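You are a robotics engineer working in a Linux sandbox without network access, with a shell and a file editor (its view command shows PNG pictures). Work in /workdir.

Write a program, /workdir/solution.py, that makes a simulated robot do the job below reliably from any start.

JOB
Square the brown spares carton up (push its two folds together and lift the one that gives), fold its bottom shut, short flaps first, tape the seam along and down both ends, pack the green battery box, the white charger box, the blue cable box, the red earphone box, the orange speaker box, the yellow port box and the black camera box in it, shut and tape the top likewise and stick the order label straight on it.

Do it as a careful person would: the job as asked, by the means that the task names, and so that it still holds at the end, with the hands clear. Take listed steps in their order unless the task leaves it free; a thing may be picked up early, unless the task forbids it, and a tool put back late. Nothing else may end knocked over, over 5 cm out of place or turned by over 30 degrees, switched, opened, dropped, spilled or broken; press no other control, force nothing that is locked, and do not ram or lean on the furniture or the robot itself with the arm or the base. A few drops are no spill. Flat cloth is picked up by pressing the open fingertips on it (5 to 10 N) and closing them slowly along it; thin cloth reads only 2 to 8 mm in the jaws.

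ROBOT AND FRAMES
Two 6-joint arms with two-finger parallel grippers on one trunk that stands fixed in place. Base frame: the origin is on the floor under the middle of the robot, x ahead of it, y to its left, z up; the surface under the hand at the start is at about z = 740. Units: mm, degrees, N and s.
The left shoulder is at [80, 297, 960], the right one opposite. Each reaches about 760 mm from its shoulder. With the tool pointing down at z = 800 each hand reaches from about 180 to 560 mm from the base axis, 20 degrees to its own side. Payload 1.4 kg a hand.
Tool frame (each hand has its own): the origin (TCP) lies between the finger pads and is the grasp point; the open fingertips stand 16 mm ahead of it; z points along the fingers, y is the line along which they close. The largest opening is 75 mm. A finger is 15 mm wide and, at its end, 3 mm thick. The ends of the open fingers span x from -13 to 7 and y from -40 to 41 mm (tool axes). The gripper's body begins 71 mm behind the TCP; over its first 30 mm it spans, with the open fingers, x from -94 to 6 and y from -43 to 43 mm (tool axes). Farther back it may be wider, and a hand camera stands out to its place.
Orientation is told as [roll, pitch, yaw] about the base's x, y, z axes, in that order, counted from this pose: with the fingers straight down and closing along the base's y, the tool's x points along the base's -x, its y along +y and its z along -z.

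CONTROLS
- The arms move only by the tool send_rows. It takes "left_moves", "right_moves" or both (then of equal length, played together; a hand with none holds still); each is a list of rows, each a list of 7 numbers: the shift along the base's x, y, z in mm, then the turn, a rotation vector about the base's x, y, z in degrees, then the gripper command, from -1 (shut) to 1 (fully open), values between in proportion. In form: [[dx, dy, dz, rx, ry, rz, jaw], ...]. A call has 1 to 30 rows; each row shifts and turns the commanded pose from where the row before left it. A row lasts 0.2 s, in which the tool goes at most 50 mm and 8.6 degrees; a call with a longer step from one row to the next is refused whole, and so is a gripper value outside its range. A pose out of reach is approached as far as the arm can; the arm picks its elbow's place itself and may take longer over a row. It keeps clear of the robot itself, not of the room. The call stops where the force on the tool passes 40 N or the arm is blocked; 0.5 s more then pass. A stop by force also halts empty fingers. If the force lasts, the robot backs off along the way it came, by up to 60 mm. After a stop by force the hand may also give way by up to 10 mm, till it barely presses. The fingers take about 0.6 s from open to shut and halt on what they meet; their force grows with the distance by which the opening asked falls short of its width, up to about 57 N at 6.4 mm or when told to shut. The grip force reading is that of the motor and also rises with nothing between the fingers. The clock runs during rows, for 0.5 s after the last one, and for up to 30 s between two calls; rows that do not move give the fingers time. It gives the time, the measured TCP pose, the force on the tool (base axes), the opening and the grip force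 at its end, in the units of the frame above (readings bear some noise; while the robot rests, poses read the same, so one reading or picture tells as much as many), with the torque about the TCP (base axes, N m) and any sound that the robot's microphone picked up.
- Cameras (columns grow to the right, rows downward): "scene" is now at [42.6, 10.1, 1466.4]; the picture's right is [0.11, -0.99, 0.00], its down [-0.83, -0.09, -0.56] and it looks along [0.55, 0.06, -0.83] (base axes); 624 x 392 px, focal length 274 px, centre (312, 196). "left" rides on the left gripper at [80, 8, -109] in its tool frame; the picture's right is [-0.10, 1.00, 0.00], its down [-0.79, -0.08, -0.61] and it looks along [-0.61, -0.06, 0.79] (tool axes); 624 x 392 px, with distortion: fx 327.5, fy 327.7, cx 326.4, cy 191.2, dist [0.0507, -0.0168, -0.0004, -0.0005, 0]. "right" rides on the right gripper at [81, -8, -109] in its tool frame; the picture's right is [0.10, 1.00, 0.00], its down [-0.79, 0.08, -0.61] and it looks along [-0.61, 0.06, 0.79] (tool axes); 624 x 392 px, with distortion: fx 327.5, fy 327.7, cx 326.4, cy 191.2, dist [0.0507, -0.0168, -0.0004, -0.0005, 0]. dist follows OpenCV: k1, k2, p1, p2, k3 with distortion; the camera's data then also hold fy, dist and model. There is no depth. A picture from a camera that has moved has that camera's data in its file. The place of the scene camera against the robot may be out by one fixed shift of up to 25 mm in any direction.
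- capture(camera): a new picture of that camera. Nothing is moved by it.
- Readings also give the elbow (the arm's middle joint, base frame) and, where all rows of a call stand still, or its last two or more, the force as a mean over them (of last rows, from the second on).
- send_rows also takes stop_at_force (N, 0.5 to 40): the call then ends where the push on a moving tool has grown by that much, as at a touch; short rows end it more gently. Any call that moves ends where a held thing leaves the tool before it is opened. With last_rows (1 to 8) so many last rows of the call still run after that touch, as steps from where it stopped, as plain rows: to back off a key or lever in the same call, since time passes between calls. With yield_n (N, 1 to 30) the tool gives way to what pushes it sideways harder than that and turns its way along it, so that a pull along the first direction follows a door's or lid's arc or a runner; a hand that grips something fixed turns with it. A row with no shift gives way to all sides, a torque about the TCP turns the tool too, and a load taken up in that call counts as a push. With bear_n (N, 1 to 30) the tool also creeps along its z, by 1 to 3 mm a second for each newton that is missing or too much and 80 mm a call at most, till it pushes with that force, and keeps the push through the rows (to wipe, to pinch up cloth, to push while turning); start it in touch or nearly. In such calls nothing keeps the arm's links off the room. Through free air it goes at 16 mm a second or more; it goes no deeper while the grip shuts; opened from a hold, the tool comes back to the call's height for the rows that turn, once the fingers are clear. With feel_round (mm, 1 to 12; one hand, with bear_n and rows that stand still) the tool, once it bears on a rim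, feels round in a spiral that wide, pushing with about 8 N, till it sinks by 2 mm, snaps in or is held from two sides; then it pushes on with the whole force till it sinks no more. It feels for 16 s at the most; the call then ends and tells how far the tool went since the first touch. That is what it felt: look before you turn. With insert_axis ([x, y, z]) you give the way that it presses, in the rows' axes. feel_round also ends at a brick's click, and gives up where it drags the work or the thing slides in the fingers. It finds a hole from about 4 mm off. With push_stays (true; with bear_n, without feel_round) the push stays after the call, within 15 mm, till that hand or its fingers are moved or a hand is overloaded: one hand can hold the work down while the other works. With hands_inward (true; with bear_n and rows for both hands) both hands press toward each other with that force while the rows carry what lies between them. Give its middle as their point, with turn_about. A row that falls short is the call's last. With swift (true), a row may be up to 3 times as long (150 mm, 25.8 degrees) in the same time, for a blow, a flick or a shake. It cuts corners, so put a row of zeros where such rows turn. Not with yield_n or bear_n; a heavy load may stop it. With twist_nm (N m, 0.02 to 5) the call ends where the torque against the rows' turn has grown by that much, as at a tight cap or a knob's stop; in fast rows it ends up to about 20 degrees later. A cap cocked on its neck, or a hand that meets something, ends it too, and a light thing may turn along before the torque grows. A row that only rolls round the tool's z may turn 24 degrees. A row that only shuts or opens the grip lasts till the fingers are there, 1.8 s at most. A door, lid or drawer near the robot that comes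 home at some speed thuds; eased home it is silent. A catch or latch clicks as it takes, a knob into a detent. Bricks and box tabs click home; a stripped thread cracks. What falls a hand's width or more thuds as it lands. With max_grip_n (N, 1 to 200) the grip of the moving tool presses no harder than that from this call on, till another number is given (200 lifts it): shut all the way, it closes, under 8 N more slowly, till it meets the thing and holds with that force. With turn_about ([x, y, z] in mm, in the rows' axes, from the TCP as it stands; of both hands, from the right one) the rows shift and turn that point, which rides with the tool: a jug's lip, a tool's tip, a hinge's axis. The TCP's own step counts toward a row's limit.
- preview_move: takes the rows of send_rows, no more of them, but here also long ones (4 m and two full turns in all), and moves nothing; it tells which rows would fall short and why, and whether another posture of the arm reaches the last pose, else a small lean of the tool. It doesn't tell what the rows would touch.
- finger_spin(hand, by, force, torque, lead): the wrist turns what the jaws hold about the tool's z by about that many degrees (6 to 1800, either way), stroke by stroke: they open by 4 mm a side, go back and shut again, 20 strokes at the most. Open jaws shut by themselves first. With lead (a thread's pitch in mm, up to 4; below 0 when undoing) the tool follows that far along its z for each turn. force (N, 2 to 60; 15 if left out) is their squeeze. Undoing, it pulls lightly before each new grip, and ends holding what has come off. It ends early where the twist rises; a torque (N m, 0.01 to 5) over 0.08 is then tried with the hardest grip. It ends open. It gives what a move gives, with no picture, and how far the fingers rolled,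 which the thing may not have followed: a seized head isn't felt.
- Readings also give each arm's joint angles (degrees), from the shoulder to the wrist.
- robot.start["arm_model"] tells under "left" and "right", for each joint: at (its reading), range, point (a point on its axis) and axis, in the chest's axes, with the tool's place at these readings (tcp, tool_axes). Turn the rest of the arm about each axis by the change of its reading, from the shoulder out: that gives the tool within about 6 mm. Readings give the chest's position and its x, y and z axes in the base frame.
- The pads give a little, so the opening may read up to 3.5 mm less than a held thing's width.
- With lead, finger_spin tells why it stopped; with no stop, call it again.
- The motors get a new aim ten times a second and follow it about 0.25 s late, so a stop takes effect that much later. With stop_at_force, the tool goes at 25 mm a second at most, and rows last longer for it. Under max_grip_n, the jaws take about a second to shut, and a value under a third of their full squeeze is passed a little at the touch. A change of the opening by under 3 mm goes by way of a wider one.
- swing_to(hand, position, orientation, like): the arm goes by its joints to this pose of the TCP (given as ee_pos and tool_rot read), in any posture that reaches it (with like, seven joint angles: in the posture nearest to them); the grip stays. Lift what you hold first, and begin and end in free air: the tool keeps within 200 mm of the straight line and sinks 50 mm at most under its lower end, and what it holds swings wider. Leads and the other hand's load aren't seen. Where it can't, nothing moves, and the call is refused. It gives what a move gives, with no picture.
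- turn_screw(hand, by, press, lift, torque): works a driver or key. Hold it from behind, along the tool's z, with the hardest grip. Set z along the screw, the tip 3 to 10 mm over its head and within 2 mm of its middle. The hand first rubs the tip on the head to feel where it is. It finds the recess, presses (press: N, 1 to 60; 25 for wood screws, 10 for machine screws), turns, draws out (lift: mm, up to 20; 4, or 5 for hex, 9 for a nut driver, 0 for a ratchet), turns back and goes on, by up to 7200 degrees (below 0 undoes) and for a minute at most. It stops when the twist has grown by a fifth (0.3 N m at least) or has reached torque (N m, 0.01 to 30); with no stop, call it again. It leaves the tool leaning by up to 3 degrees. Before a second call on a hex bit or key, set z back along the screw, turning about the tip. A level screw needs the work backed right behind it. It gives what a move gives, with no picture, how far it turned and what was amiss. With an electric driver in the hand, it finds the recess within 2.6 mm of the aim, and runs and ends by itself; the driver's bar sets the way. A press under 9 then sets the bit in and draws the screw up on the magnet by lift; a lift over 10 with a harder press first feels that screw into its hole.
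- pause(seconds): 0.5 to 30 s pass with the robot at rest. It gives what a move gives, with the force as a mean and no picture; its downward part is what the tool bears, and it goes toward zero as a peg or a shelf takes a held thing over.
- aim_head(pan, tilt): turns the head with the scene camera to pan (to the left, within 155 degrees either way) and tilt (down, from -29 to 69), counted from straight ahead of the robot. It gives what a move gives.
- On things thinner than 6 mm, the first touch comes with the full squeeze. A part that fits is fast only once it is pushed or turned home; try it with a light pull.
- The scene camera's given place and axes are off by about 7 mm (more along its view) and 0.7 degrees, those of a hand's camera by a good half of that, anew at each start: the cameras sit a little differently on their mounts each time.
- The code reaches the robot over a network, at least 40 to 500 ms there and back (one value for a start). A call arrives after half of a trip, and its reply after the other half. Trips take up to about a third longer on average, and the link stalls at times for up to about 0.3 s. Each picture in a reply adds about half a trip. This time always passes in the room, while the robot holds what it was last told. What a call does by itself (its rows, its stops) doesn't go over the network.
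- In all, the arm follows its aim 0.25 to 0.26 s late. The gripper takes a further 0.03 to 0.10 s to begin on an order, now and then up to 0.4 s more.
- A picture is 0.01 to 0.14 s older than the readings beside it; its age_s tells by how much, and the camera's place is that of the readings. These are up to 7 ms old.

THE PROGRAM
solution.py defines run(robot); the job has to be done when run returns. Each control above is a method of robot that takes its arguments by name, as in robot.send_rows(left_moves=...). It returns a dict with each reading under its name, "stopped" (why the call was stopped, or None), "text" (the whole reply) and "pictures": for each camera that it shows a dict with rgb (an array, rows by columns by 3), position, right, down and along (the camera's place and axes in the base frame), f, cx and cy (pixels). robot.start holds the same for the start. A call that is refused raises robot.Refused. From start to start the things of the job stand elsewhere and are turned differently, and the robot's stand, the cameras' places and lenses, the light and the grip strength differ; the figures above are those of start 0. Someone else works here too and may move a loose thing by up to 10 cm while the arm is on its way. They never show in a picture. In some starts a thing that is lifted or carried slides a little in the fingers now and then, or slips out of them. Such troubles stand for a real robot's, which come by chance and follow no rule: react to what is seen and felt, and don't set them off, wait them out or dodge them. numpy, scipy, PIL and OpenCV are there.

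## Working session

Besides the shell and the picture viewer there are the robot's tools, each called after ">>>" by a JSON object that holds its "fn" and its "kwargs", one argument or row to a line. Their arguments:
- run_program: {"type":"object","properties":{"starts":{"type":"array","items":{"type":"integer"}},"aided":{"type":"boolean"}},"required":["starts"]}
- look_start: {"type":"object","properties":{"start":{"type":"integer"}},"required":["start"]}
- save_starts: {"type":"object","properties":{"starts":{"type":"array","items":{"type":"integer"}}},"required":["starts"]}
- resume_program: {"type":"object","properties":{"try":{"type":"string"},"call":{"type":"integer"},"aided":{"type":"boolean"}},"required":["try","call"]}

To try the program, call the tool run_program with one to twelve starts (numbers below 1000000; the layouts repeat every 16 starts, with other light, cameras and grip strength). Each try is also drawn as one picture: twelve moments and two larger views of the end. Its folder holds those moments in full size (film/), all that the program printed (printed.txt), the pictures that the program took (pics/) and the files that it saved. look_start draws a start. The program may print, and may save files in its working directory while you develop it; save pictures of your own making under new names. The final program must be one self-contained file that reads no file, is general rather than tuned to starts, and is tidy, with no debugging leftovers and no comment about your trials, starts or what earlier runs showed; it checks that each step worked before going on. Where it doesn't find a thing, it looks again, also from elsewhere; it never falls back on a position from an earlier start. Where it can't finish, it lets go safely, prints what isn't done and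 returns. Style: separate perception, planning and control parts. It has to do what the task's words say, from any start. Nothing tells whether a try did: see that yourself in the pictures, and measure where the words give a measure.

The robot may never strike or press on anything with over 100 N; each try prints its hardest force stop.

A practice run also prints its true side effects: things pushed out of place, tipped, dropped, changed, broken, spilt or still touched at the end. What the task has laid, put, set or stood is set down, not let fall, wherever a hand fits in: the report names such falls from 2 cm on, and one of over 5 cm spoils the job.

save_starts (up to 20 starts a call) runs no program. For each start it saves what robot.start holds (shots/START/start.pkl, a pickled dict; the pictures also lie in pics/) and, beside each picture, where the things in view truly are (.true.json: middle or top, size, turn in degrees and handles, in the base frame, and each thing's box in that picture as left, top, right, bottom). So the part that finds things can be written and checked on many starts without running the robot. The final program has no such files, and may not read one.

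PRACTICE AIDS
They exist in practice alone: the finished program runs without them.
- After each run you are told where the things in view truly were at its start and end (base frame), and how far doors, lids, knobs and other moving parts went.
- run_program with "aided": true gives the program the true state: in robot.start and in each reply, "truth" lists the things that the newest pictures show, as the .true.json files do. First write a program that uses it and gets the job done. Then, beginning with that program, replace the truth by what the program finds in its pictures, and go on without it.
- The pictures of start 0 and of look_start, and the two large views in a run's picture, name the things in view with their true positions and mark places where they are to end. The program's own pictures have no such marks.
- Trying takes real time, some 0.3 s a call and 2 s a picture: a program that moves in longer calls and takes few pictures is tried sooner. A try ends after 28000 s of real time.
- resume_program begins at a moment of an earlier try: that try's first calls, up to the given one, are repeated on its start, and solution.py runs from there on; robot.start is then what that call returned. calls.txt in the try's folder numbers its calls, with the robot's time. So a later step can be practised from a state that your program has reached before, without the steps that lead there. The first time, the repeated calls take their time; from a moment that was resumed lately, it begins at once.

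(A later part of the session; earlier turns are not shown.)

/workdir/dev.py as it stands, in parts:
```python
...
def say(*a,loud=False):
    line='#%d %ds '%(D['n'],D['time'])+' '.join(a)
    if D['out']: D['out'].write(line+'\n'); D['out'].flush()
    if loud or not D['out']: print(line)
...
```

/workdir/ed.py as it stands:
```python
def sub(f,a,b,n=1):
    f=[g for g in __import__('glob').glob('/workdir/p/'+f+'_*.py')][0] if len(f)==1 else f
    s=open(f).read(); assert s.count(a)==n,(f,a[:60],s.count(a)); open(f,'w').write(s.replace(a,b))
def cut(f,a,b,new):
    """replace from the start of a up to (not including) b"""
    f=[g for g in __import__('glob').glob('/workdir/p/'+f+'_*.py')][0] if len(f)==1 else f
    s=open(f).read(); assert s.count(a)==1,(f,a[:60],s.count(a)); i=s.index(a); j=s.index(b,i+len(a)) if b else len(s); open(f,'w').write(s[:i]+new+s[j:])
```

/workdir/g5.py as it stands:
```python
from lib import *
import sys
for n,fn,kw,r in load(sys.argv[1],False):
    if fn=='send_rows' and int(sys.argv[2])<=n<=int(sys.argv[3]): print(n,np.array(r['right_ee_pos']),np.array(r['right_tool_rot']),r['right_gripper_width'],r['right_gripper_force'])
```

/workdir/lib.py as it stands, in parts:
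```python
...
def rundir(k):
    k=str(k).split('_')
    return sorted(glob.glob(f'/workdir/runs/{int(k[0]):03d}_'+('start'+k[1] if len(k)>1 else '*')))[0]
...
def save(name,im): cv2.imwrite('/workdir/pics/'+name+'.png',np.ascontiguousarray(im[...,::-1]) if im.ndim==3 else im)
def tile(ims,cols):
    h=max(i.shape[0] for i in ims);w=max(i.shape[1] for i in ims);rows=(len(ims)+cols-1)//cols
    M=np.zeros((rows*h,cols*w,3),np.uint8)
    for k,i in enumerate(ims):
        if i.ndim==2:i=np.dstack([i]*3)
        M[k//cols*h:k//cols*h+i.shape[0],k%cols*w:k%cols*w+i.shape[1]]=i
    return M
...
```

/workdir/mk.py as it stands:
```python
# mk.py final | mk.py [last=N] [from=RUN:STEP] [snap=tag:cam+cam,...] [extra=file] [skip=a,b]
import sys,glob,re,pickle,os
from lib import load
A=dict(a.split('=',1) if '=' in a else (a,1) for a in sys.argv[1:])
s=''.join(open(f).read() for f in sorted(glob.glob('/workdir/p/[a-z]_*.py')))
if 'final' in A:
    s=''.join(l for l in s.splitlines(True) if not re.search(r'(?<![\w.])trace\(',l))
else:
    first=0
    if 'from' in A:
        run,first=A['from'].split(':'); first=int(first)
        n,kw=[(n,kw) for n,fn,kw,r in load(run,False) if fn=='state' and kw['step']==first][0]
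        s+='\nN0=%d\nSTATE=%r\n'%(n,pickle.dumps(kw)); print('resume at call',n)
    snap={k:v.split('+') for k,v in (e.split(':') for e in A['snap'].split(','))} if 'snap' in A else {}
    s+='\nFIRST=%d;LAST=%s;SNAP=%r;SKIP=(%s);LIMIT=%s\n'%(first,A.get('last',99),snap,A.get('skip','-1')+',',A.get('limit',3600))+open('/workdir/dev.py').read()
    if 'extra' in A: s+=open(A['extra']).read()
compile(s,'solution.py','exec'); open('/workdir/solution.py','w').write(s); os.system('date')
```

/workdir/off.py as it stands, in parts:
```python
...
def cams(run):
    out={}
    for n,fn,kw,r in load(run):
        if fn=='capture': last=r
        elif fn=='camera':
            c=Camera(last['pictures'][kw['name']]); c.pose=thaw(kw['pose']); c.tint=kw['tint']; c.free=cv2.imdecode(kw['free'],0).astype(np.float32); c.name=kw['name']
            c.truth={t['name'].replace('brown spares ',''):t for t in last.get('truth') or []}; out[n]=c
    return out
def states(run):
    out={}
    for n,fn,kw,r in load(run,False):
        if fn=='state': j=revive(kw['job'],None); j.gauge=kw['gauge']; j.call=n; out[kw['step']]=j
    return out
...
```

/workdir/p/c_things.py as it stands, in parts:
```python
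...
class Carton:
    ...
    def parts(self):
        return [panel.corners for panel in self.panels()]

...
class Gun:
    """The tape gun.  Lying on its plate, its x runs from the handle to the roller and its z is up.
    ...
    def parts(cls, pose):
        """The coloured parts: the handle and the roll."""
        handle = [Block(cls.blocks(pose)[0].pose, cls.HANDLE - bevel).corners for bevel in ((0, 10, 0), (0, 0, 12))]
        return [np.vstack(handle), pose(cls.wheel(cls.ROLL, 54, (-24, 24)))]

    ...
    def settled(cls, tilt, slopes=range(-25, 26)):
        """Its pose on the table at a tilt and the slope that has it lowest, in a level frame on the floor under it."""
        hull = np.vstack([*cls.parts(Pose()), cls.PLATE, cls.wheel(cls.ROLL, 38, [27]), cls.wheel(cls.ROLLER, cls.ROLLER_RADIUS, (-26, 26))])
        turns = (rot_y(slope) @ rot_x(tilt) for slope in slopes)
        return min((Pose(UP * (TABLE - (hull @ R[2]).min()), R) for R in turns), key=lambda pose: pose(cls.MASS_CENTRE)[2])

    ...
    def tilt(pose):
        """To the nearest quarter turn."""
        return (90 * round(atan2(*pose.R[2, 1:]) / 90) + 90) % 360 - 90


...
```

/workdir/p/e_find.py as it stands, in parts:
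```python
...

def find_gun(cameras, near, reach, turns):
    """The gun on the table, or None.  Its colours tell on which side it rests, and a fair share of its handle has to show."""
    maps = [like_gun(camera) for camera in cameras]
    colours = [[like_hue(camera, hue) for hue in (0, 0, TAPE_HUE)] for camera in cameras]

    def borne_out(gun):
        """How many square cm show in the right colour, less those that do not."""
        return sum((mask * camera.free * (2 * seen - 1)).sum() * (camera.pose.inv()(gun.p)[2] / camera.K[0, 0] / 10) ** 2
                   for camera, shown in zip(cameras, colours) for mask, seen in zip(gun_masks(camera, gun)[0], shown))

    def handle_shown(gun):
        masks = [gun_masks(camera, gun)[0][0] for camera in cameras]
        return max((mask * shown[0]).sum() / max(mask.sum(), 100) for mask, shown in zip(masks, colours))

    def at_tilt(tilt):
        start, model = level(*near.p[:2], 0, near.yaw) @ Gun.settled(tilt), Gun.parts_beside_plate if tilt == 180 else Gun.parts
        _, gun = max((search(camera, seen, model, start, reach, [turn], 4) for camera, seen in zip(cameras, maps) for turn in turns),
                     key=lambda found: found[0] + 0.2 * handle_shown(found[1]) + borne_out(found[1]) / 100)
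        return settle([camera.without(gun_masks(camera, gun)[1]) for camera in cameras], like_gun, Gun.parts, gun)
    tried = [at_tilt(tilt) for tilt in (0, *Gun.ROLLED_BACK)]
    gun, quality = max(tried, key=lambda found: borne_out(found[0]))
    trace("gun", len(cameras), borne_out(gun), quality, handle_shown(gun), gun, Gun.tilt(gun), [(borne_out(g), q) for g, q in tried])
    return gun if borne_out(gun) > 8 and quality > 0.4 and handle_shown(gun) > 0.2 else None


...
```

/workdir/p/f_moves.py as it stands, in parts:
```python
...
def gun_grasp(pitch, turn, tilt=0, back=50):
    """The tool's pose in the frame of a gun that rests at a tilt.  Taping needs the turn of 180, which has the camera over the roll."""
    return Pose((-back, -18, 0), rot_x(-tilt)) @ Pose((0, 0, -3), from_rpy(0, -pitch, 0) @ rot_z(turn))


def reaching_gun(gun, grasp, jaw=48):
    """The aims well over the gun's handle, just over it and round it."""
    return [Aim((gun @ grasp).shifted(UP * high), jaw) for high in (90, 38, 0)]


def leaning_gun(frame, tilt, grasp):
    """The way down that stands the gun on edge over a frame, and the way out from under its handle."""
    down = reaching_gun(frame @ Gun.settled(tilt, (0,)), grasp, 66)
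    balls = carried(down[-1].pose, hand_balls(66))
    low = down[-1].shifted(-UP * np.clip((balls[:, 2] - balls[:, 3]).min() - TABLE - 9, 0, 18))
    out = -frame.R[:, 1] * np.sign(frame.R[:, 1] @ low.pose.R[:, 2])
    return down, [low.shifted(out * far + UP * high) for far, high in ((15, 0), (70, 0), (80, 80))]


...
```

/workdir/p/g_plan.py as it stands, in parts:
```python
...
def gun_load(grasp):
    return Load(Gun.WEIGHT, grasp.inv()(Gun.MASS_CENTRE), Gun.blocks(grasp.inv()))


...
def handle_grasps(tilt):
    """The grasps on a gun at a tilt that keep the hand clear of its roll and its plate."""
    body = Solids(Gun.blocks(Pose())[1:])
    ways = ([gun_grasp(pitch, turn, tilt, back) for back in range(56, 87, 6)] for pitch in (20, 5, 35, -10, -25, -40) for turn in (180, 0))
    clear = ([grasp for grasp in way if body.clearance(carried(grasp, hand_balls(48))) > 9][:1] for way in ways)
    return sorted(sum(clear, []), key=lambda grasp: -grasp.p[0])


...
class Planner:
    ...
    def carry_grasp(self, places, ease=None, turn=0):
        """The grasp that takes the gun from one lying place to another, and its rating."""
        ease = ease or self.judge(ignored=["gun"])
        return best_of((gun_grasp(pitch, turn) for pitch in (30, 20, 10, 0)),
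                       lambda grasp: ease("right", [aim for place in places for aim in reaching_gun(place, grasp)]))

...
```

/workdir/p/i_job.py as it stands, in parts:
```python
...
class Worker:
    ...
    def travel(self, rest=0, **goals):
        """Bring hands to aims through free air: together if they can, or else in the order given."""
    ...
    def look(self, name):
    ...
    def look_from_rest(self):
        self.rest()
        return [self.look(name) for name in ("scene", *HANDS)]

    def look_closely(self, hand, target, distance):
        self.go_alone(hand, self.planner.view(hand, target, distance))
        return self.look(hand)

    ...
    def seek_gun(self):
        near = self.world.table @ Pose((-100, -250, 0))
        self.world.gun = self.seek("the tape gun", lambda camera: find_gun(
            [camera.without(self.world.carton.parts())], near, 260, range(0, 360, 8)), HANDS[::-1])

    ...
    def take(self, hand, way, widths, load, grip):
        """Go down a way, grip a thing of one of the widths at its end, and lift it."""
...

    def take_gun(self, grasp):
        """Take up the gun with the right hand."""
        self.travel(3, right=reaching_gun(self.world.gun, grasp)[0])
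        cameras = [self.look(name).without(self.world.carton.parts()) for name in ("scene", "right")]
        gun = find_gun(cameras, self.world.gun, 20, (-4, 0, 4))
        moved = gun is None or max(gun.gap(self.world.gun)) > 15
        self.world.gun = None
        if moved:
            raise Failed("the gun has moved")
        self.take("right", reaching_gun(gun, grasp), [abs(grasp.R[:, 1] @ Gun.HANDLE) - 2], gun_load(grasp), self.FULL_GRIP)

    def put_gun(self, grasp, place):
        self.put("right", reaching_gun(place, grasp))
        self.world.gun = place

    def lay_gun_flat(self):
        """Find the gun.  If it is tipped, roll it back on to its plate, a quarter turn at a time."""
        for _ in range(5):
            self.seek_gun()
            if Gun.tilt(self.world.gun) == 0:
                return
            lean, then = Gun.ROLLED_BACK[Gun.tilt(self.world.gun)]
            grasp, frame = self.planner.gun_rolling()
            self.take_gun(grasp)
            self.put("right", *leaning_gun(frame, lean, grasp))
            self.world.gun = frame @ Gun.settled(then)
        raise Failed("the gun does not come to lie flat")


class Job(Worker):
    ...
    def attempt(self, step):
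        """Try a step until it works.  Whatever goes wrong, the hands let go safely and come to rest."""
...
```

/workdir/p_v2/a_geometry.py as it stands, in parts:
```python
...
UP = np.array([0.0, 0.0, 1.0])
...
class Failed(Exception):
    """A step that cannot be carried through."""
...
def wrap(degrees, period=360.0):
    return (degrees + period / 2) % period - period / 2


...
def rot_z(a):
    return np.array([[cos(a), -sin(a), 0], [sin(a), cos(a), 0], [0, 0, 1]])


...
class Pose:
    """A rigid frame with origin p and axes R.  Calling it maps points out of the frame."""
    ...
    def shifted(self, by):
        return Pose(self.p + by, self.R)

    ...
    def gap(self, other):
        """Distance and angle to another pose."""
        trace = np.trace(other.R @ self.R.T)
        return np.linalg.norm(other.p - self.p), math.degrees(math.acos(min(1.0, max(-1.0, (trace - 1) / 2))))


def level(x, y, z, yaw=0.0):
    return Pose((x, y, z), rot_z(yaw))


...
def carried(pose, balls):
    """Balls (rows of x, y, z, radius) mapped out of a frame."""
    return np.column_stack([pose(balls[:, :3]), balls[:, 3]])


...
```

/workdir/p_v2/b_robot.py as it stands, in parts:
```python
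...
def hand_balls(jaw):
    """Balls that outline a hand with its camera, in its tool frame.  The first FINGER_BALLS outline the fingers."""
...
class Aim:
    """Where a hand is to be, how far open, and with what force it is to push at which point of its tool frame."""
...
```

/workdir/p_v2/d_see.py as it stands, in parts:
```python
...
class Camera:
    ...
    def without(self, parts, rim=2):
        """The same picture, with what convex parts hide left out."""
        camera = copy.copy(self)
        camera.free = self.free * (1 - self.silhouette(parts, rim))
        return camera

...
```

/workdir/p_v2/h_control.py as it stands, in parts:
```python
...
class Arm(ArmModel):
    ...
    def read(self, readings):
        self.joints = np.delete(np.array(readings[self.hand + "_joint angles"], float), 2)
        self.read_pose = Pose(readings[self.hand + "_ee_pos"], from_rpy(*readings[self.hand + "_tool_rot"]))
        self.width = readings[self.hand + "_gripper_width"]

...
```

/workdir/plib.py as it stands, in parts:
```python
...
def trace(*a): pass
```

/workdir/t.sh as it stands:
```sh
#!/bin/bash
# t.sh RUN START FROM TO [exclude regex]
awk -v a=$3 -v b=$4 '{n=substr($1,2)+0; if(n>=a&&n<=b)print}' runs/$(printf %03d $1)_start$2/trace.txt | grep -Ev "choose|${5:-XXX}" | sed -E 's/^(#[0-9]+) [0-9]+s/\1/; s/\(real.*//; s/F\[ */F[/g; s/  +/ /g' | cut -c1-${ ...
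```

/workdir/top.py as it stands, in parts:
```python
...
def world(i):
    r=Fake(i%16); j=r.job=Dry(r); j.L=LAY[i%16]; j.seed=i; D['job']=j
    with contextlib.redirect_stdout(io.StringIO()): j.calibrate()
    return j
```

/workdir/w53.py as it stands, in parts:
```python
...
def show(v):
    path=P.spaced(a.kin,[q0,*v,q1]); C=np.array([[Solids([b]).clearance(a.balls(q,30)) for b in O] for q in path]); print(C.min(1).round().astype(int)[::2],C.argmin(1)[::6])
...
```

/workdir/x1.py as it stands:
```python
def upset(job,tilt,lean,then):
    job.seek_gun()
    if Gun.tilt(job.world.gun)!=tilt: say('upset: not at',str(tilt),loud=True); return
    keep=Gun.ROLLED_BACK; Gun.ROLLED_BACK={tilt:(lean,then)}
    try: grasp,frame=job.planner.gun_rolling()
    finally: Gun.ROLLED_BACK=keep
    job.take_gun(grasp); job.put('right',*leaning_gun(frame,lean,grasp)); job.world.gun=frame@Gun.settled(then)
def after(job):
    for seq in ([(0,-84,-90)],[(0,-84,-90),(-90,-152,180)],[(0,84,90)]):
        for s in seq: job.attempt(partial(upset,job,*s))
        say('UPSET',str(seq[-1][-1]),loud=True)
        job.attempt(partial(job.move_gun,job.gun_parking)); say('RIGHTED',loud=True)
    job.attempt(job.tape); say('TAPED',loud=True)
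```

View /workdir/pics/o.png

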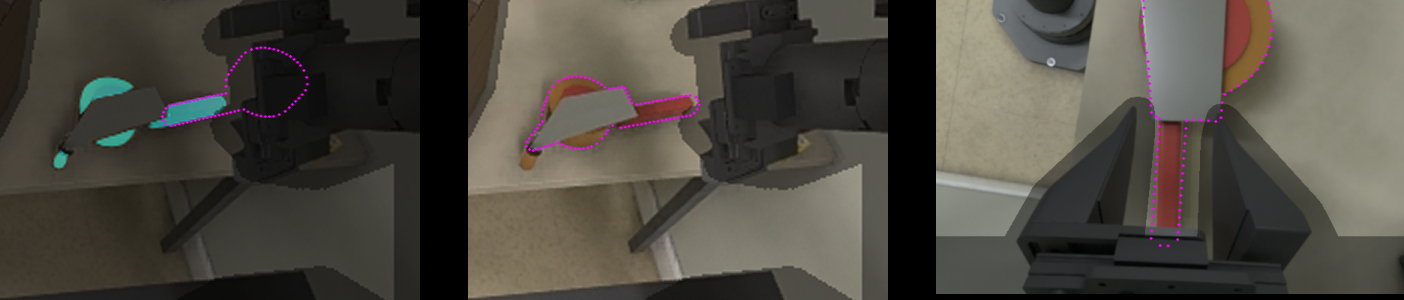

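```bash
cd /workdir; cat > e1.py <<'E'
from ed import *
sub('e','''"""How many square cm show in the right colour, less those that do not."""
        return sum((mask * camera.free * (2 * seen - 1)).sum() *''','''"""How many square cm show in the right colour, less those that do not and a share of those that are hidden."""
        return sum((mask * (camera.free * (2 * seen - 0.85) - 0.15)).sum() *''')
sub('g','range(56, 87, 6)','range(62, 105, 6)')
E
PYTHONPATH=. python3 e1.py; cat > g7.py <<'E'
from off import *
import plib,sys,re
L=[]
plib.trace=lambda tag,*a: L.append(a)
R={1:[],2:[]}
for d in sorted(glob.glob('runs/081_start*'))[int(sys.argv[1])::2]:
    run=d[5:8]+'_'+d.split('start')[1]; C=cams(run); S=states(run)
    for l in open(d+'/trace.txt'):
        m=re.match(r'#(\d+) \d+s gun (\d) \S+ \S+ \S+ \[(\d+),(-?\d+),\d+\]/(-?\d+)',l)
        if not m: continue
        n,k,x,y,yaw=map(int,m.groups()); j=[s for s in S.values() if s.call<=n][-1]
        cs=[C[i].without(j.world.carton.parts()) for i in range(n-k+1,n+1)]
        g=find_gun(cs,j.world.table@Pose((-100,-250,0)),260,range(0,360,8)) if k==1 else find_gun(cs,level(x+3,y-3,0,yaw+2),20,(-4,0,4))
        a=L[-1]; e=[t[0] for t in a[6]]
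        r=(*(a[4].p[:2]-(x,y)),wrap(a[4].yaw-yaw-.5),e[0],e[0]-max(e[1:]),a[2]*100,a[3]*100); R[k].append(r)
        if g is None or a[5] or np.abs(r[:3]).max()>4: print(run,n,k,g is None,a[5],np.array(r))
for k in R: A=np.array(R[k]); print(k,len(A),'min',A.min(0),'mean',A.mean(0),'max',A.max(0)[:3])
E
export OMP_NUM_THREADS=1; timeout 550 python3 g7.py 0 > o0.txt 2>&1 & timeout 550 python3 g7.py 1 > o1.txt 2>&1; wait; cat o0.txt o1.txt | tail -20
```

```text
1 49 min [-0.5 -0.7 -0.8 88.8 61.9 90.6 60.6] mean [  0.1  -0.1   0.  109.7  71.3  93.9  88.2] max [0.6 0.5 0.6]
2 26 min [ -1.3  -0.7  -2.4 122.9 107.3  41.3  86.8] mean [ -0.1   0.   -0.2 145.4 130.9  70.5  90.3] max [0.7 0.6 0.8]
1 53 min [-0.7 -0.8 -1.1 31.5 25.8 87.4 56.1] mean [ 0.1 -0.   0.1 96.2 65.3 94.7 84. ] max [0.7 1.  1.3]
2 24 min [-0.5 -0.4 -1.  92.4 88.7 68.9 83.2] mean [  0.   -0.   -0.1 145.9 127.3  78.   90. ] max [0.5 0.6 0.6]
```

```bash
cd /workdir; grep -h " gun 2 " runs/081*/trace.txt | awk '{print $6}' | sort | head -3 | tr '\n' ' '; sed -i 's/borne_out(gun) > 8 and quality > 0.4/borne_out(gun) > 10 and quality > 0.3/' p/e_find.py; cat >> x1.py <<'E'
import warnings; warnings.simplefilter('ignore')
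def after(job):
    job.TRIES=3
    for seq in ([(0,-84,-90),(-90,-152,180)],[(0,84,90)]):
        try:
            for s in seq: job.attempt(partial(upset,job,*s))
        except Failed: pass
        say('UPSET',str(seq[-1][-1]),loud=True)
        job.attempt(partial(job.move_gun,job.gun_parking)); say('RIGHTED',loud=True)
    job.attempt(job.tape); say('TAPED',loud=True)
E
python3 mk.py last=6 extra=x1.py limit=1500
```

```text
0.41 0.42 0.48 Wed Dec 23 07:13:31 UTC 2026
```

>>> {"fn": "run_program", "kwargs": {
  "starts": [23,26,27],
  "aided": true
}}

```text
start 23: the program ran to its end; ended at 765 s after 347 calls; force stops 0; side effects: none; picture: runs/087_start23/film.png
truly, at the start (base frame, mm): brown spares carton middle [523.0, -87.0, 742.0], turned -100.0 degrees; green battery box middle [547.0, 227.0, 749.0], turned 51.0 degrees; brown spares carton inside top [479.0, -79.0, 828.0], turned -100.0 degrees; white charger box middle [379.0, 130.0, 757.0], turned 167.0 degrees; blue cable box middle [722.0, -102.0, 752.0], turned 53.0 degrees; red earphone box middle [421.0, 231.0, 754.0], turned -140.0 degrees; orange speaker box middle [678.0, 191.0, 753.0], turned 149.0 degrees; yellow port box middle [480.0, -414.0, 750.0], turned -116.0 degrees; black camera box middle [743.0, 35.0, 751.0], turned 151.0 degrees; order label middle [779.0, -458.0, 815.0], turned -147.0 degrees; brown spares carton back bottom flap middle [400.0, -237.0, 752.0], turned to 0.0 degrees (shut 90.0, open 0.0); brown spares carton front bottom flap middle [431.0, -70.0, 742.0], turned to 0.0 degrees (shut 90.0, open 0.0); brown spares carton left bottom flap middle [441.0, -36.0, 749.0], turned to 0.0 degrees (shut 90.0, open 0.0); brown spares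 carton back wall middle [492.0, -254.0, 752.0], turned to 178.0 degrees (shut 90.0, open 0.0); brown spares carton left wall middle [529.0, -52.0, 749.0], turned to 2.0 degrees (shut 90.0, open 0.0); brown spares carton back top flap middle [585.0, -271.0, 752.0], turned to 0.0 degrees (shut 90.0, open 0.0)
truly, at the end (base frame, mm): brown spares carton middle [434.0, -96.0, 876.0], turned -31.0 degrees; green battery box middle [547.0, 227.0, 749.0], turned 51.0 degrees; brown spares carton inside top [478.0, -22.0, 921.0], turned -31.0 degrees; white charger box middle [610.0, 279.0, 757.0], turned 124.0 degrees; blue cable box middle [722.0, -102.0, 752.0], turned 53.0 degrees; red earphone box middle [421.0, 231.0, 754.0], turned -140.0 degrees; orange speaker box middle [678.0, 191.0, 753.0], turned 149.0 degrees; yellow port box middle [381.0, -616.0, 750.0], turned 26.0 degrees; black camera box middle [743.0, 35.0, 751.0], turned 151.0 degrees; order label middle [779.0, -458.0, 815.0], turned -147.0 degrees; brown spares carton right wall middle [586.0, -85.0, 876.0], turned to 87.9 degrees (shut 90.0, open 0.0); brown spares carton right bottom flap middle [549.0, -62.0, 923.0], turned to 90.5 degrees (shut 90.0, open 0.0); brown spares carton front bottom flap middle [456.0, -59.0, 927.0], turned to 90.2 degrees (shut 90.0, open 0.0); red tape gun middle [449.0, -395.0, 769.0], turned 80.0 degrees; brown spares carton right top flap middle [586.0, -85.0, 787.0], turned to -0.0 degrees (shut 90.0, open 0.0); brown spares carton front top flap middle [435.0, -95.0, 783.0], turned to 2.2 degrees (shut 90.0, open 0.0)
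truly, parts that move: brown spares carton back bottom flap turns from 90 (shut) to 0 (open) degrees: 0 at the start, 0 to 90.3 on the way, 90.3 at the end; brown spares carton front bottom flap turns from 90 (shut) to 0 (open) degrees: 0 at the start, -0.3 to 90.3 on the way, 90.2 at the end; brown spares carton left bottom flap turns from 90 (shut) to 0 (open) degrees: 0 at the start, 0 to 146.6 on the way, 90.1 at the end; brown spares carton back wall turns from 90 (shut) to 0 (open) degrees: 178 at the start, 45 to 178 on the way, 92.1 at the end; brown spares carton left wall turns from 90 (shut) to 0 (open) degrees: 2 at the start, 2 to 135 on the way, 87.9 at the end; brown spares carton back top flap turns from 90 (shut) to 0 (open) degrees: 0 at the start, -0.9 to 0.9 on the way, -0.4 at the end; brown spares carton left top flap turns from 90 (shut) to 0 (open) degrees: 0 at the start, 0 to 0 on the way, -0 at the end; brown spares carton front top flap turns from 90 (shut) to 0 (open) degrees: 0 at the start, 0 to 2.2 on the way, 2.2 at the end
#161 364s UPSET 180
Drawing back, as the right hand has missed its grasp.
Drawing back, as the right hand has missed its grasp.
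#255 566s RIGHTED
#270 602s UPSET 90
#288 641s RIGHTED
#347 764s TAPED
#347 764s end real 514 cpu 38

start 26: the program ran to its end; ended at 405 s after 203 calls; force stops 0; side effects: none; picture: runs/087_start26/film.png
truly, at the start (base frame, mm): brown spares carton middle [435.0, 95.0, 742.0], turned -90.0 degrees; green battery box middle [506.0, 274.0, 749.0], turned 47.0 degrees; brown spares carton inside top [390.0, 95.0, 828.0], turned -90.0 degrees; white charger box middle [635.0, 372.0, 757.0], turned 108.0 degrees; blue cable box middle [637.0, 126.0, 752.0], turned 145.0 degrees; red earphone box middle [317.0, 343.0, 754.0], turned -175.0 degrees; orange speaker box middle [418.0, 407.0, 753.0], turned 38.0 degrees; yellow port box middle [334.0, -258.0, 750.0], turned -87.0 degrees; black camera box middle [650.0, 221.0, 751.0], turned -41.0 degrees; order label middle [671.0, -288.0, 815.0], turned -132.0 degrees; brown spares carton back bottom flap middle [341.0, -75.0, 752.0], turned to 0.0 degrees (shut 90.0, open 0.0); brown spares carton back wall middle [435.0, -75.0, 752.0], turned to 178.0 degrees (shut 90.0, open 0.0); brown spares carton front bottom flap middle [341.0, 95.0, 742.0], turned to 0.0 degrees (shut 90.0, open 0.0); brown spares carton left bottom flap middle [345.0, 130.0, 749.0], turned to 0.0 degrees (shut 90.0, open 0.0); brown spares carton left wall middle [435.0, 130.0, 749.0], turned to 2.0 degrees (shut 90.0, open 0.0); brown spares carton back top flap middle [529.0, -75.0, 752.0], turned to 0.0 degrees (shut 90.0, open 0.0)
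truly, at the end (base frame, mm): brown spares carton middle [384.0, -51.0, 876.0], turned -27.0 degrees; green battery box middle [506.0, 274.0, 749.0], turned 47.0 degrees; brown spares carton inside top [424.0, 26.0, 921.0], turned -27.0 degrees; white charger box middle [635.0, 372.0, 757.0], turned 108.0 degrees; red earphone box middle [317.0, 343.0, 754.0], turned -175.0 degrees; orange speaker box middle [418.0, 407.0, 753.0], turned 38.0 degrees; yellow port box middle [445.0, -439.0, 750.0], turned -111.0 degrees; black camera box middle [650.0, 221.0, 751.0], turned -41.0 degrees; order label middle [671.0, -288.0, 815.0], turned -132.0 degrees; brown spares carton front bottom flap middle [384.0, -52.0, 970.0], turned to -0.8 degrees (shut 90.0, open 0.0); brown spares carton back bottom flap middle [470.0, 100.0, 970.0], turned to 0.1 degrees (shut 90.0, open 0.0); brown spares carton left bottom flap middle [356.0, 59.0, 922.0], turned to 91.0 degrees (shut 90.0, open 0.0); brown spares carton left wall middle [319.0, 80.0, 876.0], turned to 87.7 degrees (shut 90.0, open 0.0); brown spares carton back wall middle [470.0, 100.0, 876.0], turned to 92.3 degrees (shut 90.0, open 0.0); brown spares carton left top flap middle [319.0, 80.0, 787.0], turned to -0.0 degrees (shut 90.0, open 0.0); brown spares carton right bottom flap middle [498.0, -10.0, 922.0], turned to 91.7 degrees (shut 90.0, open 0.0)
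truly, parts that move: brown spares carton back bottom flap turns from 90 (shut) to 0 (open) degrees: 0 at the start, 0 to 0.1 on the way, 0.1 at the end; brown spares carton back wall turns from 90 (shut) to 0 (open) degrees: 178 at the start, 45 to 178 on the way, 92.3 at the end; brown spares carton front bottom flap turns from 90 (shut) to 0 (open) degrees: 0 at the start, -0.8 to 1.1 on the way, -0.8 at the end; brown spares carton left bottom flap turns from 90 (shut) to 0 (open) degrees: 0 at the start, 0 to 149.8 on the way, 91 at the end; brown spares carton left wall turns from 90 (shut) to 0 (open) degrees: 2 at the start, 2 to 135 on the way, 87.7 at the end; brown spares carton back top flap turns from 90 (shut) to 0 (open) degrees: 0 at the start, 0 to 0 on the way, 0 at the end; brown spares carton left top flap turns from 90 (shut) to 0 (open) degrees: 0 at the start, 0 to 0 on the way, -0 at the end; brown spares carton front top flap turns from 90 (shut) to 0 (open) degrees: 0 at the start, 0 to 0.4 on the way, 0.4 at the end
Drawing back, as the gun has moved.
Drawing back, as the gun has moved.
Drawing back, as the gun has moved.
#162 338s UPSET 180
Drawing back, as the gun has moved.
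Drawing back, as the gun has moved.
Drawing back, as the gun has moved.
#203 404s Failed('the gun has moved')
#203 404s end real 276 cpu 30

start 27: the program ran to its end; ended at 553 s after 248 calls; force stops 0; side effects: none; picture: runs/087_start27/film.png
truly, at the start (base frame, mm): brown spares carton middle [443.0, 59.0, 742.0], turned -92.0 degrees; green battery box middle [350.0, 286.0, 749.0], turned 46.0 degrees; brown spares carton inside top [399.0, 61.0, 828.0], turned -92.0 degrees; white charger box middle [427.0, 401.0, 757.0], turned -130.0 degrees; blue cable box middle [513.0, 240.0, 752.0], turned 85.0 degrees; red earphone box middle [248.0, 265.0, 754.0], turned -9.0 degrees; orange speaker box middle [539.0, 401.0, 753.0], turned 68.0 degrees; yellow port box middle [291.0, -266.0, 750.0], turned -83.0 degrees; black camera box middle [322.0, 396.0, 751.0], turned -93.0 degrees; brown spares carton back bottom flap middle [343.0, -107.0, 752.0], turned to 0.0 degrees (shut 90.0, open 0.0); brown spares carton front bottom flap middle [349.0, 62.0, 742.0], turned to 0.0 degrees (shut 90.0, open 0.0); brown spares carton back wall middle [437.0, -111.0, 752.0], turned to 178.0 degrees (shut 90.0, open 0.0); brown spares carton left bottom flap middle [355.0, 97.0, 749.0], turned to 0.0 degrees (shut 90.0, open 0.0); brown spares carton left wall middle [444.0, 94.0, 749.0], turned to 2.0 degrees (shut 90.0, open 0.0); brown spares carton back top flap middle [531.0, -114.0, 752.0], turned to 0.0 degrees (shut 90.0, open 0.0); open hand-over box middle [510.0, 600.0, 782.0], turned 0.0 degrees
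truly, at the end (base frame, mm): brown spares carton middle [378.0, -79.0, 876.0], turned -35.0 degrees; green battery box middle [348.0, 303.0, 749.0], turned 48.0 degrees; brown spares carton inside top [428.0, -8.0, 921.0], turned -35.0 degrees; white charger box middle [427.0, 401.0, 757.0], turned -130.0 degrees; blue cable box middle [474.0, 327.0, 752.0], turned 130.0 degrees; red earphone box middle [248.0, 265.0, 754.0], turned -9.0 degrees; orange speaker box middle [539.0, 401.0, 753.0], turned 68.0 degrees; yellow port box middle [442.0, -466.0, 750.0], turned 9.0 degrees; black camera box middle [322.0, 396.0, 751.0], turned -93.0 degrees; order label middle [659.0, -309.0, 815.0], turned -127.0 degrees; brown spares carton front bottom flap middle [378.0, -80.0, 970.0], turned to -0.7 degrees (shut 90.0, open 0.0); brown spares carton left bottom flap middle [365.0, 34.0, 924.0], turned to 89.3 degrees (shut 90.0, open 0.0); brown spares carton left wall middle [330.0, 60.0, 876.0], turned to 87.7 degrees (shut 90.0, open 0.0); brown spares carton back bottom flap middle [483.0, 60.0, 970.0], turned to -1.4 degrees (shut 90.0, open 0.0); brown spares carton right bottom flap middle [496.0, -54.0, 925.0], turned to 88.2 degrees (shut 90.0, open 0.0); brown spares carton back wall middle [483.0, 59.0, 876.0], turned to 92.3 degrees (shut 90.0, open 0.0)
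truly, parts that move: brown spares carton back bottom flap turns from 90 (shut) to 0 (open) degrees: 0 at the start, -1.5 to 0 on the way, -1.4 at the end; brown spares carton front bottom flap turns from 90 (shut) to 0 (open) degrees: 0 at the start, -1.5 to 0.3 on the way, -0.7 at the end; brown spares carton back wall turns from 90 (shut) to 0 (open) degrees: 178 at the start, 45 to 178 on the way, 92.3 at the end; brown spares carton left bottom flap turns from 90 (shut) to 0 (open) degrees: 0 at the start, -0.1 to 147.1 on the way, 89.3 at the end; brown spares carton left wall turns from 90 (shut) to 0 (open) degrees: 2 at the start, 2 to 135 on the way, 87.7 at the end; brown spares carton back top flap turns from 90 (shut) to 0 (open) degrees: 0 at the start, -0.2 to 0 on the way, -0.2 at the end; brown spares carton left top flap turns from 90 (shut) to 0 (open) degrees: 0 at the start, 0 to 0 on the way, 0 at the end; brown spares carton front top flap turns from 90 (shut) to 0 (open) degrees: 0 at the start, 0 to 0.8 on the way, 0.8 at the end
Drawing back, as the gun has moved.
Drawing back, as the gun has moved.
Drawing back, as the gun has moved.
#207 478s UPSET 180
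Drawing back, as the gun has moved.
Drawing back, as the gun has moved.
Drawing back, as the gun has moved.
#248 552s Failed('the gun has moved')
#248 552s end real 367 cpu 33
```

```bash
cd /workdir; g(){ W=140 ./t.sh 87 $1 $2 $3 "carton|lowered|put |route"; }; g 23 161 240 | grep -Ev "rolling"; echo; g 26 120 137; echo; g 27 164 182; cat > g6.py <<'E'
from off import *
import sys,re
ims=[]
for run,pick in (('87_26',-1),('87_27',-1),('87_23',2)):
    C=cams(run); ms=re.findall(r'#(\d+) \d+s gun 2 \S+ \S+ \S+ \[(\d+),(-?\d+),\d+\]/(-?\d+)\S* (-?\d+)',open(rundir(run)+'/trace.txt').read())
    n,x,y,yaw,t=map(int,ms[pick]); g=level(x,y,0,yaw)@Gun.settled(t)
    ims+=[show(C[n-1],Gun.parts(g),1.6,(340,110,590,270)),show(C[n],Gun.parts(g)+[g(Gun.PLATE)],.65)]
save('o',tile(ims[::2]+ims[1::2],3))
E
OMP_NUM_THREADS=1 timeout 200 python3 g6.py
```

```text
#161 UPSET 180
#163 gun 1 42 1.26 0.85 [486,-349,767]/85(e4,3,0/-3)TILT176 180 ((8 0.88) (7 0.76) (-0.02 0.73) (42 1.26))
#167 gun 2 50 0.81 0.85 [488,-348,767]/85(e5,4,0/-3)TILT176 180 ((-113 0.20) (-102 0.24) (-58 0.21) (50 0.81))
#168 over R(miss[2,-3,0] F[-0.1 0.5 -0.1] w47.9)
#170 took R(miss[-1,-1,0] F[0.1 0.1 0.2] w21.8) (22)
#182 gun 1 61 1.22 0.94 [441,-361,787]/-113(e-2,-3,-2/-1)TILT90 -90 ((-28 0.54) (61 1.22) (-7 0.60) (21 0.86))
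#185 gun 2 43 0.62 0.94 [440,-359,787]/-113(e-4,-2,-2/-1)TILT90 -90 ((4 0.32) (43 0.62) (17 0.57) (23 0.46))
#186 over R(miss[2,0,1] F[-0.1 0.1 -0.2] w48.0)
#188 took R(miss[1,-1,0] F[-0.2 0.1 -0.2] w34.1) (34)
#198 gun 1 105 0.89 0.95 [460,-341,769]/-109(e3,-4,0/2) 0 ((105 0.89) (8 0.52) (14 0.68) (61 0.51))
#202 gun 2 122 0.63 0.95 [460,-339,769]/-109(e2,-3,0/2) 0 ((122 0.63) (9 0.55) (17 0.57) (-11 0.52))
#203 over R(miss[2,-2,0] F[-0.3 0.2 0.8] w47.9)
#205 failed the right hand has missed its grasp
#217 gun 1 106 0.90 0.95 [461,-340,769]/-109(e3,-4,0/2) 0 ((106 0.90) (8 0.50) (7 0.70) (55 0.52))
#218 gun 1 106 0.90 0.95 [461,-340,769]/-109(e3,-4,0/2) 0 ((106 0.90) (7 0.51) (7 0.69) (55 0.52))
#222 gun 2 122 0.66 0.95 [460,-339,769]/-109(e2,-3,0/1) 0 ((122 0.66) (3 0.48) (16 0.55) (-7 0.40))
#223 over R(miss[1,-2,0] F[-0.3 0.2 0.6] w48.0)
#225 failed the right hand has missed its grasp
#237 gun 1 106 0.90 0.94 [461,-340,769]/-109(e2,-4,0/2) 0 ((106 0.90) (7 0.51) (6 0.71) (55 0.52))
#238 gun 1 107 0.90 0.94 [461,-340,769]/-109(e2,-4,0/2) 0 ((107 0.90) (8 0.51) (6 0.71) (56 0.55))

#122 gun 1 74 0.90 0.91 [552,-398,787]/-20(?) -90 ((-20 0.33) (74 0.90) (59 0.92) (-3 0.47))
#122 rolling 3 31 ([-98,-15,0]/175 [480,-290,0]/45)
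#125 gun 2 76 0.53 0.88 [584,-409,787]/-17(e35,-10,-2/2)TILT90 -90 ((0.33 0.14) (76 0.53) (73 0.67) (32 0.21))
#125 failed the gun has moved
#136 gun 1 72 0.88 0.89 [552,-398,787]/-20(?) -90 ((-20 0.33) (72 0.88) (60 0.90) (-1.81 0.47))
#137 gun 1 75 0.90 0.89 [552,-398,787]/-20(?) -90 ((-29 0.35) (75 0.90) (61 0.92) (-1.94 0.44))
#137 rolling 3 31 ([-98,-15,0]/175 [480,-290,0]/45)

#167 gun 1 90 0.94 0.91 [554,-425,787]/-17(?) -90 ((-11 0.35) (90 0.94) (79 0.87) (-2 0.47))
#167 rolling 3 31 ([-74,-15,0]/145 [450,-320,0]/14)
#170 gun 2 6 0.09 1.00 [571,-442,791]/-19(e25,-17,2/-1)TILT90 90 ((-64 0.38) (2 0.14) (6 0.09) (-31 0.18))
#170 failed the gun has moved
#181 gun 1 91 0.93 0.94 [554,-425,787]/-18(?) -90 ((-13 0.42) (91 0.93) (82 0.81) (-3 0.47))
#182 gun 1 91 0.94 0.91 [554,-425,787]/-17(?) -90 ((-11 0.39) (91 0.94) (81 0.85) (-3 0.44))
#182 rolling 3 31 ([-74,-15,0]/145 [450,-320,0]/14)
```

View /workdir/pics/o.png

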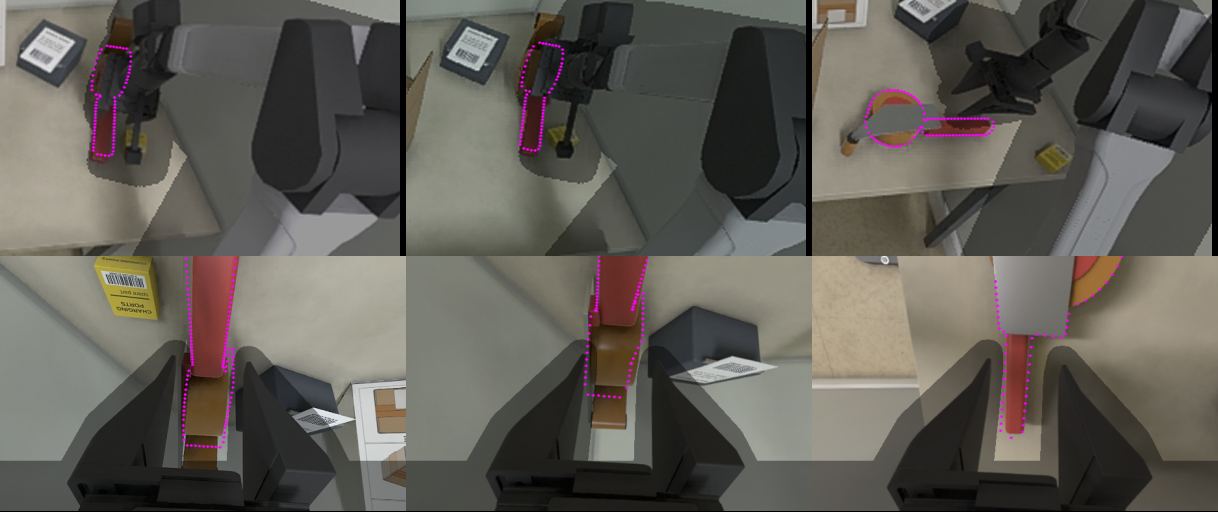

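```bash
cd /workdir; python3 g5.py 87_23 204 204; python3 g5.py 87_23 243 245; cat > e1.py <<'E'
from ed import *
sub('e','def find_gun(cameras, near, reach, turns):','def find_gun(cameras, near, reach, turns, tilts=(0, *Gun.ROLLED_BACK)):')
sub('e','for tilt in (0, *Gun.ROLLED_BACK)]','for tilt in tilts]')
cut('i','    def take_gun(self, grasp):','    def put_gun(','''    def take_gun(self, grasp):
        """Take up the gun with the right hand.  Of a tipped one too little shows from above to search for it anew."""
        seen, self.world.gun = self.world.gun, self.world.gun
        self.travel(3, right=reaching_gun(seen, grasp)[0])
        cameras = [self.look(name).without(self.world.carton.parts()) for name in ("scene", "right")]
        gun = find_gun(cameras, seen, *((0, [0]) if Gun.tilt(seen) else (20, (-4, 0, 4))), [Gun.tilt(seen)])
        if gun is None or max(gun.gap(seen)) > 15:
            raise Failed("the gun has moved")
        self.world.gun = None
        self.take("right", reaching_gun(gun, grasp), [handle_width(grasp) - 2], gun_load(grasp), self.FULL_GRIP)

'''.replace('seen, self.world.gun = self.world.gun, self.world.gun','seen = self.world.gun'))
cut('f','def reaching_gun(','def leaning_gun(','''def handle_width(grasp):
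    return abs(grasp.R[:, 1] @ Gun.HANDLE)


def reaching_gun(gun, grasp, play=24):
    """The aims well over the gun's handle, just over it and round it."""
    return [Aim((gun @ grasp).shifted(UP * high), round(handle_width(grasp)) + play) for high in (90, 38, 0)]


''')
sub('f','''grasp, 66)
    balls = carried(down[-1].pose, hand_balls(66))''','''grasp, 36)
    balls = carried(down[-1].pose, hand_balls(down[-1].jaw))''')
sub('f','TABLE - 9, 0, 18)','TABLE - 9, 0, 24)')
sub('i','''            self.seek_gun()
            if Gun.tilt(self.world.gun) == 0:
                return
''','''            self.seek_gun()
            if Gun.tilt(self.world.gun):
                cameras = [self.look_from_rest()[0], self.look_closely("right", self.world.gun.p, 380)]
                cameras = [camera.without(self.world.carton.parts()) for camera in cameras]
                self.world.gun = find_gun(cameras, self.world.gun, 60, range(-16, 17, 8)) or self.world.gun
            if not Gun.tilt(self.world.gun):
                return
''')
E
PYTHONPATH=. python3 e1.py; cat > g8.py <<'E'
from off import *
import plib,re
L=[]
plib.trace=lambda tag,*a: L.append(a)
for run in ('85_7','85_4','86_7','87_23','87_26','87_27'):
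    C=cams(run); j=list(states(run).values())[-1]; prev=None; done=set()
    for n,k,x,y,yaw,t in [map(int,m) for m in re.findall(r'#(\d+) \d+s gun (\d) \S+ \S+ \S+ \[(\d+),(-?\d+),\d+\]/(-?\d+)\S* (-?\d+)',open(rundir(run)+'/trace.txt').read())]:
        if k==1: prev=level(x,y,0,yaw)@Gun.settled(t); continue
        key=(int(prev.p[0]//15),int(prev.p[1]//15),Gun.tilt(prev))
        if not Gun.tilt(prev) or key in done: continue
        done.add(key); cs=[C[i].without(j.world.carton.parts()) for i in (n-1,n)]
        g=find_gun(cs,prev,0,[0],[Gun.tilt(prev)]); a=L[-1]; T=(C[n].truth|C[n-1].truth)['red tape gun']; c=np.array(T['centre'])+j.gauge; R=rot_z(prev.yaw).T
        print(run,n,key[2],g is not None,'%.0f q%.2f'%a[1:3],'before',(R@(prev.p-c))[:2],'after',(R@(a[4].p-c))[:2],'%.0f'%wrap(a[4].yaw-T['yaw']))
E
OMP_NUM_THREADS=1 timeout 400 python3 g8.py
```

```text
204 [ 461.1 -289.5  781.7] [  -0.9    0.6 -111.9] 47.6 0.0
243 [ 460.3 -291.1  802. ] [  -0.8    0.5 -112.1] 47.9 0.2
244 [ 471.6 -287.8  773. ] [   0.8    1.6 -111.7] 47.9 0.2
245 [ 470.7 -287.8  772.1] [   0.4    1.6 -112.4] 23.4 56.7
85_7 147 -90 True 84 q0.58 before [3.9 1.3] after [ 3.9 -1.4] -1
85_4 168 -90 True 37 q0.62 before [1.4 1.1] after [ 1.1 -1.1] -0
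85_4 244 -90 True 29 q0.62 before [ 2.  -0.7] after [ 0.5 -1.3] 0
86_7 145 -90 True 92 q0.66 before [4.  1.1] after [3.4 0.5] -1
86_7 195 -90 True 89 q0.63 before [ 8.  -0.2] after [ 5.6 -1. ] -1
86_7 212 180 True 46 q0.72 before [ 5.6 -3.2] after [ 3.6 -4.9] -3
87_23 150 -90 True 172 q0.68 before [5.2 0.9] after [5.2 1.8] 1
87_23 167 180 True 50 q0.84 before [ 3.4 -3. ] after [ 3.9 -4.9] -3
87_23 185 -90 True 45 q0.57 before [ 4.7 -1. ] after [ 3.4 -0.6] 0
87_26 125 -90 True 70 q0.49 before [2.3 1.5] after [12.   0.1] 1
87_27 170 -90 False 7 q0.39 before [6.8 2. ] after [12.5 -0.3] 1
```

```bash
cd /workdir; cat > e1.py <<'E'
from ed import *
sub('e','def find_gun(cameras, near, reach, turns, tilts=(0, *Gun.ROLLED_BACK)):','def find_gun(cameras, near, reach, turns):')
sub('e','for tilt in tilts]','for tilt in (0, *Gun.ROLLED_BACK)]')
cut('i','    def take_gun(self, grasp):','    def put_gun(','''    def take_gun(self, grasp):
        """Take up the gun with the right hand.  Lying flat, it shows well enough from over its handle for a last look."""
        gun = self.world.gun
        self.travel(3, right=reaching_gun(gun, grasp)[0])
        if not Gun.tilt(gun):
            gun = find_gun([self.look(name).without(self.world.carton.parts()) for name in ("scene", "right")], gun, 20, (-4, 0, 4))
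        if gun is None or max(gun.gap(self.world.gun)) > 15:
            raise Failed("the gun has moved")
        self.world.gun = None
        self.take("right", reaching_gun(gun, grasp), [handle_width(grasp) - 2], gun_load(grasp), self.FULL_GRIP)

''')
sub('g','''(gun_grasp(pitch, turn) for pitch in (30, 20, 10, 0)),''','''(gun_grasp(pitch, turn, 0, 50 if turn else back) for pitch, back in ((30, 50), (20, 52), (10, 64), (0, 76))),''')
sub('g','''carried(grasp, hand_balls(48))) > 9]''','''carried(grasp, hand_balls(44))) > 9]''')
E
PYTHONPATH=. python3 e1.py; python3 mk.py from=87_26:7 last=6 extra=x1.py limit=1200
```

```text
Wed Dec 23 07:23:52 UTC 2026
resume at call 105
```

>>> {"fn": "resume_program", "kwargs": {
  "try": "087_start26",
  "call": 105,
  "aided": true
}}

```text
start 26: the program ran to its end; ended at 598 s after 177 calls; force stops 0; side effects: none; picture: runs/088_start26/film.png
truly, at the start (base frame, mm): brown spares carton middle [435.0, 95.0, 742.0], turned -90.0 degrees; green battery box middle [506.0, 274.0, 749.0], turned 47.0 degrees; brown spares carton inside top [390.0, 95.0, 828.0], turned -90.0 degrees; white charger box middle [635.0, 372.0, 757.0], turned 108.0 degrees; blue cable box middle [637.0, 126.0, 752.0], turned 145.0 degrees; red earphone box middle [317.0, 343.0, 754.0], turned -175.0 degrees; orange speaker box middle [418.0, 407.0, 753.0], turned 38.0 degrees; yellow port box middle [334.0, -258.0, 750.0], turned -87.0 degrees; black camera box middle [650.0, 221.0, 751.0], turned -41.0 degrees; order label middle [671.0, -288.0, 815.0], turned -132.0 degrees; brown spares carton back bottom flap middle [341.0, -75.0, 752.0], turned to 0.0 degrees (shut 90.0, open 0.0); brown spares carton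 back wall middle [435.0, -75.0, 752.0], turned to 178.0 degrees (shut 90.0, open 0.0); brown spares carton front bottom flap middle [341.0, 95.0, 742.0], turned to 0.0 degrees (shut 90.0, open 0.0); brown spares carton left bottom flap middle [345.0, 130.0, 749.0], turned to 0.0 degrees (shut 90.0, open 0.0); brown spares carton left wall middle [435.0, 130.0, 749.0], turned to 2.0 degrees (shut 90.0, open 0.0); brown spares carton back top flap middle [529.0, -75.0, 752.0], turned to 0.0 degrees (shut 90.0, open 0.0)
truly, at the end (base frame, mm): brown spares carton middle [382.0, -56.0, 876.0], turned -27.0 degrees; green battery box middle [506.0, 274.0, 749.0], turned 47.0 degrees; brown spares carton inside top [422.0, 22.0, 921.0], turned -27.0 degrees; white charger box middle [635.0, 372.0, 757.0], turned 108.0 degrees; blue cable box middle [637.0, 126.0, 752.0], turned 145.0 degrees; red earphone box middle [317.0, 343.0, 754.0], turned -175.0 degrees; orange speaker box middle [418.0, 407.0, 753.0], turned 38.0 degrees; yellow port box middle [445.0, -439.0, 750.0], turned -111.0 degrees; black camera box middle [650.0, 221.0, 751.0], turned -41.0 degrees; order label middle [671.0, -288.0, 815.0], turned -132.0 degrees; brown spares carton right bottom flap middle [494.0, -14.0, 922.0], turned to 91.6 degrees (shut 90.0, open 0.0); brown spares carton right wall middle [532.0, -35.0, 876.0], turned to 88.3 degrees (shut 90.0, open 0.0); brown spares carton front bottom flap middle [402.0, -17.0, 927.0], turned to 90.3 degrees (shut 90.0, open 0.0); brown spares carton back bottom flap middle [446.0, 58.0, 927.0], turned to 90.3 degrees (shut 90.0, open 0.0); brown spares carton right top flap middle [532.0, -35.0, 787.0], turned to -0.0 degrees (shut 90.0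, open 0.0); brown spares carton front top flap middle [383.0, -54.0, 783.0], turned to 2.0 degrees (shut 90.0, open 0.0)
truly, parts that move: brown spares carton back bottom flap turns from 90 (shut) to 0 (open) degrees: 0 at the start, 0 to 90.3 on the way, 90.3 at the end; brown spares carton back wall turns from 90 (shut) to 0 (open) degrees: 178 at the start, 45 to 178 on the way, 91.7 at the end; brown spares carton front bottom flap turns from 90 (shut) to 0 (open) degrees: 0 at the start, -0.8 to 90.3 on the way, 90.3 at the end; brown spares carton left bottom flap turns from 90 (shut) to 0 (open) degrees: 0 at the start, 0 to 149.8 on the way, 90.9 at the end; brown spares carton left wall turns from 90 (shut) to 0 (open) degrees: 2 at the start, 2 to 135 on the way, 88.3 at the end; brown spares carton back top flap turns from 90 (shut) to 0 (open) degrees: 0 at the start, -1.2 to 1.1 on the way, -0.8 at the end; brown spares carton left top flap turns from 90 (shut) to 0 (open) degrees: 0 at the start, 0 to 0 on the way, -0 at the end; brown spares carton front top flap turns from 90 (shut) to 0 (open) degrees: 0 at the start, 0 to 5.3 on the way, 2 at the end
#134 299s UPSET 180
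#190 412s RIGHTED
#205 443s UPSET 90
#223 477s RIGHTED
#282 597s TAPED
#282 597s end real 286 cpu 24
```

```bash
cd /workdir; W=100 ./t.sh 88 26 118 400 "carton|lowered|put |route|over|stroke|edge|long|gun 1|took|heard" | head -40
```

```text
#122 rolling 3 29 ([-80,-15,0]/160 [480,-290,0]/45)
#134 UPSET 180
#141 gun 2 122 0.85 0.93 [464,-284,767]/37(e2,1,0/-3)TILT176 180 ((-49 0.40) (-91 0.27) (-44 0.38) (
#141 rolling 3 15 ([-104,-18,3]/-180 [450,-200,0]/-14)
#160 gun 2 151 0.72 0.90 [427,-203,787]/-2(e1,1,-2/-1)TILT90 -90 ((-16 0.24) (151 0.72) (113 0.44) (
#160 rolling 3 25 ([-98,-15,0]/175 [480,-260,0]/-45)
#177 gun 2 36 0.39 0.80 [470,-271,769]/-38(e5,-2,0/2) 0 ((36 0.39) (-24 0.31) (-20 0.22) (-16 0.19))
#190 RIGHTED
#191 rolling 7 9 ([-68,-18,-3]/180 [450,-170,0]/0)
#194 gun 2 137 0.80 0.92 [356,-301,769]/69(e-3,6,0/2) 0 ((137 0.80) (10 0.28) (-6 0.29) (-61 0.23))
#205 UPSET 90
#210 gun 2 128 0.67 0.90 [403,-182,769]/27(e1,6,0/2) 0 ((128 0.67) (-11 0.42) (17 0.26) (13 0.20))
#223 RIGHTED
#224 taping 9 0.34 18 (38 -20)
#226 check 0.71 0.71 [427,20,876] h-27 Z[0,0,-1] a88 f[90,90,1,0] TRUE e[0,-5,-1] r[0,0,0] a87 lb91 
#236 held L(miss[6,-6,7] F[0.6 -0. -13.3] w37.7)
#239 gun 2 145 0.81 0.90 [356,-300,769]/69(e-5,4,0/2) 0 ((145 0.81) (-28 0.25) (-14 0.23) (-21 0.45)
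#282 taped (1.00 1.00 1.00)
#282 TAPED
#282 end real 286 cpu 24
```

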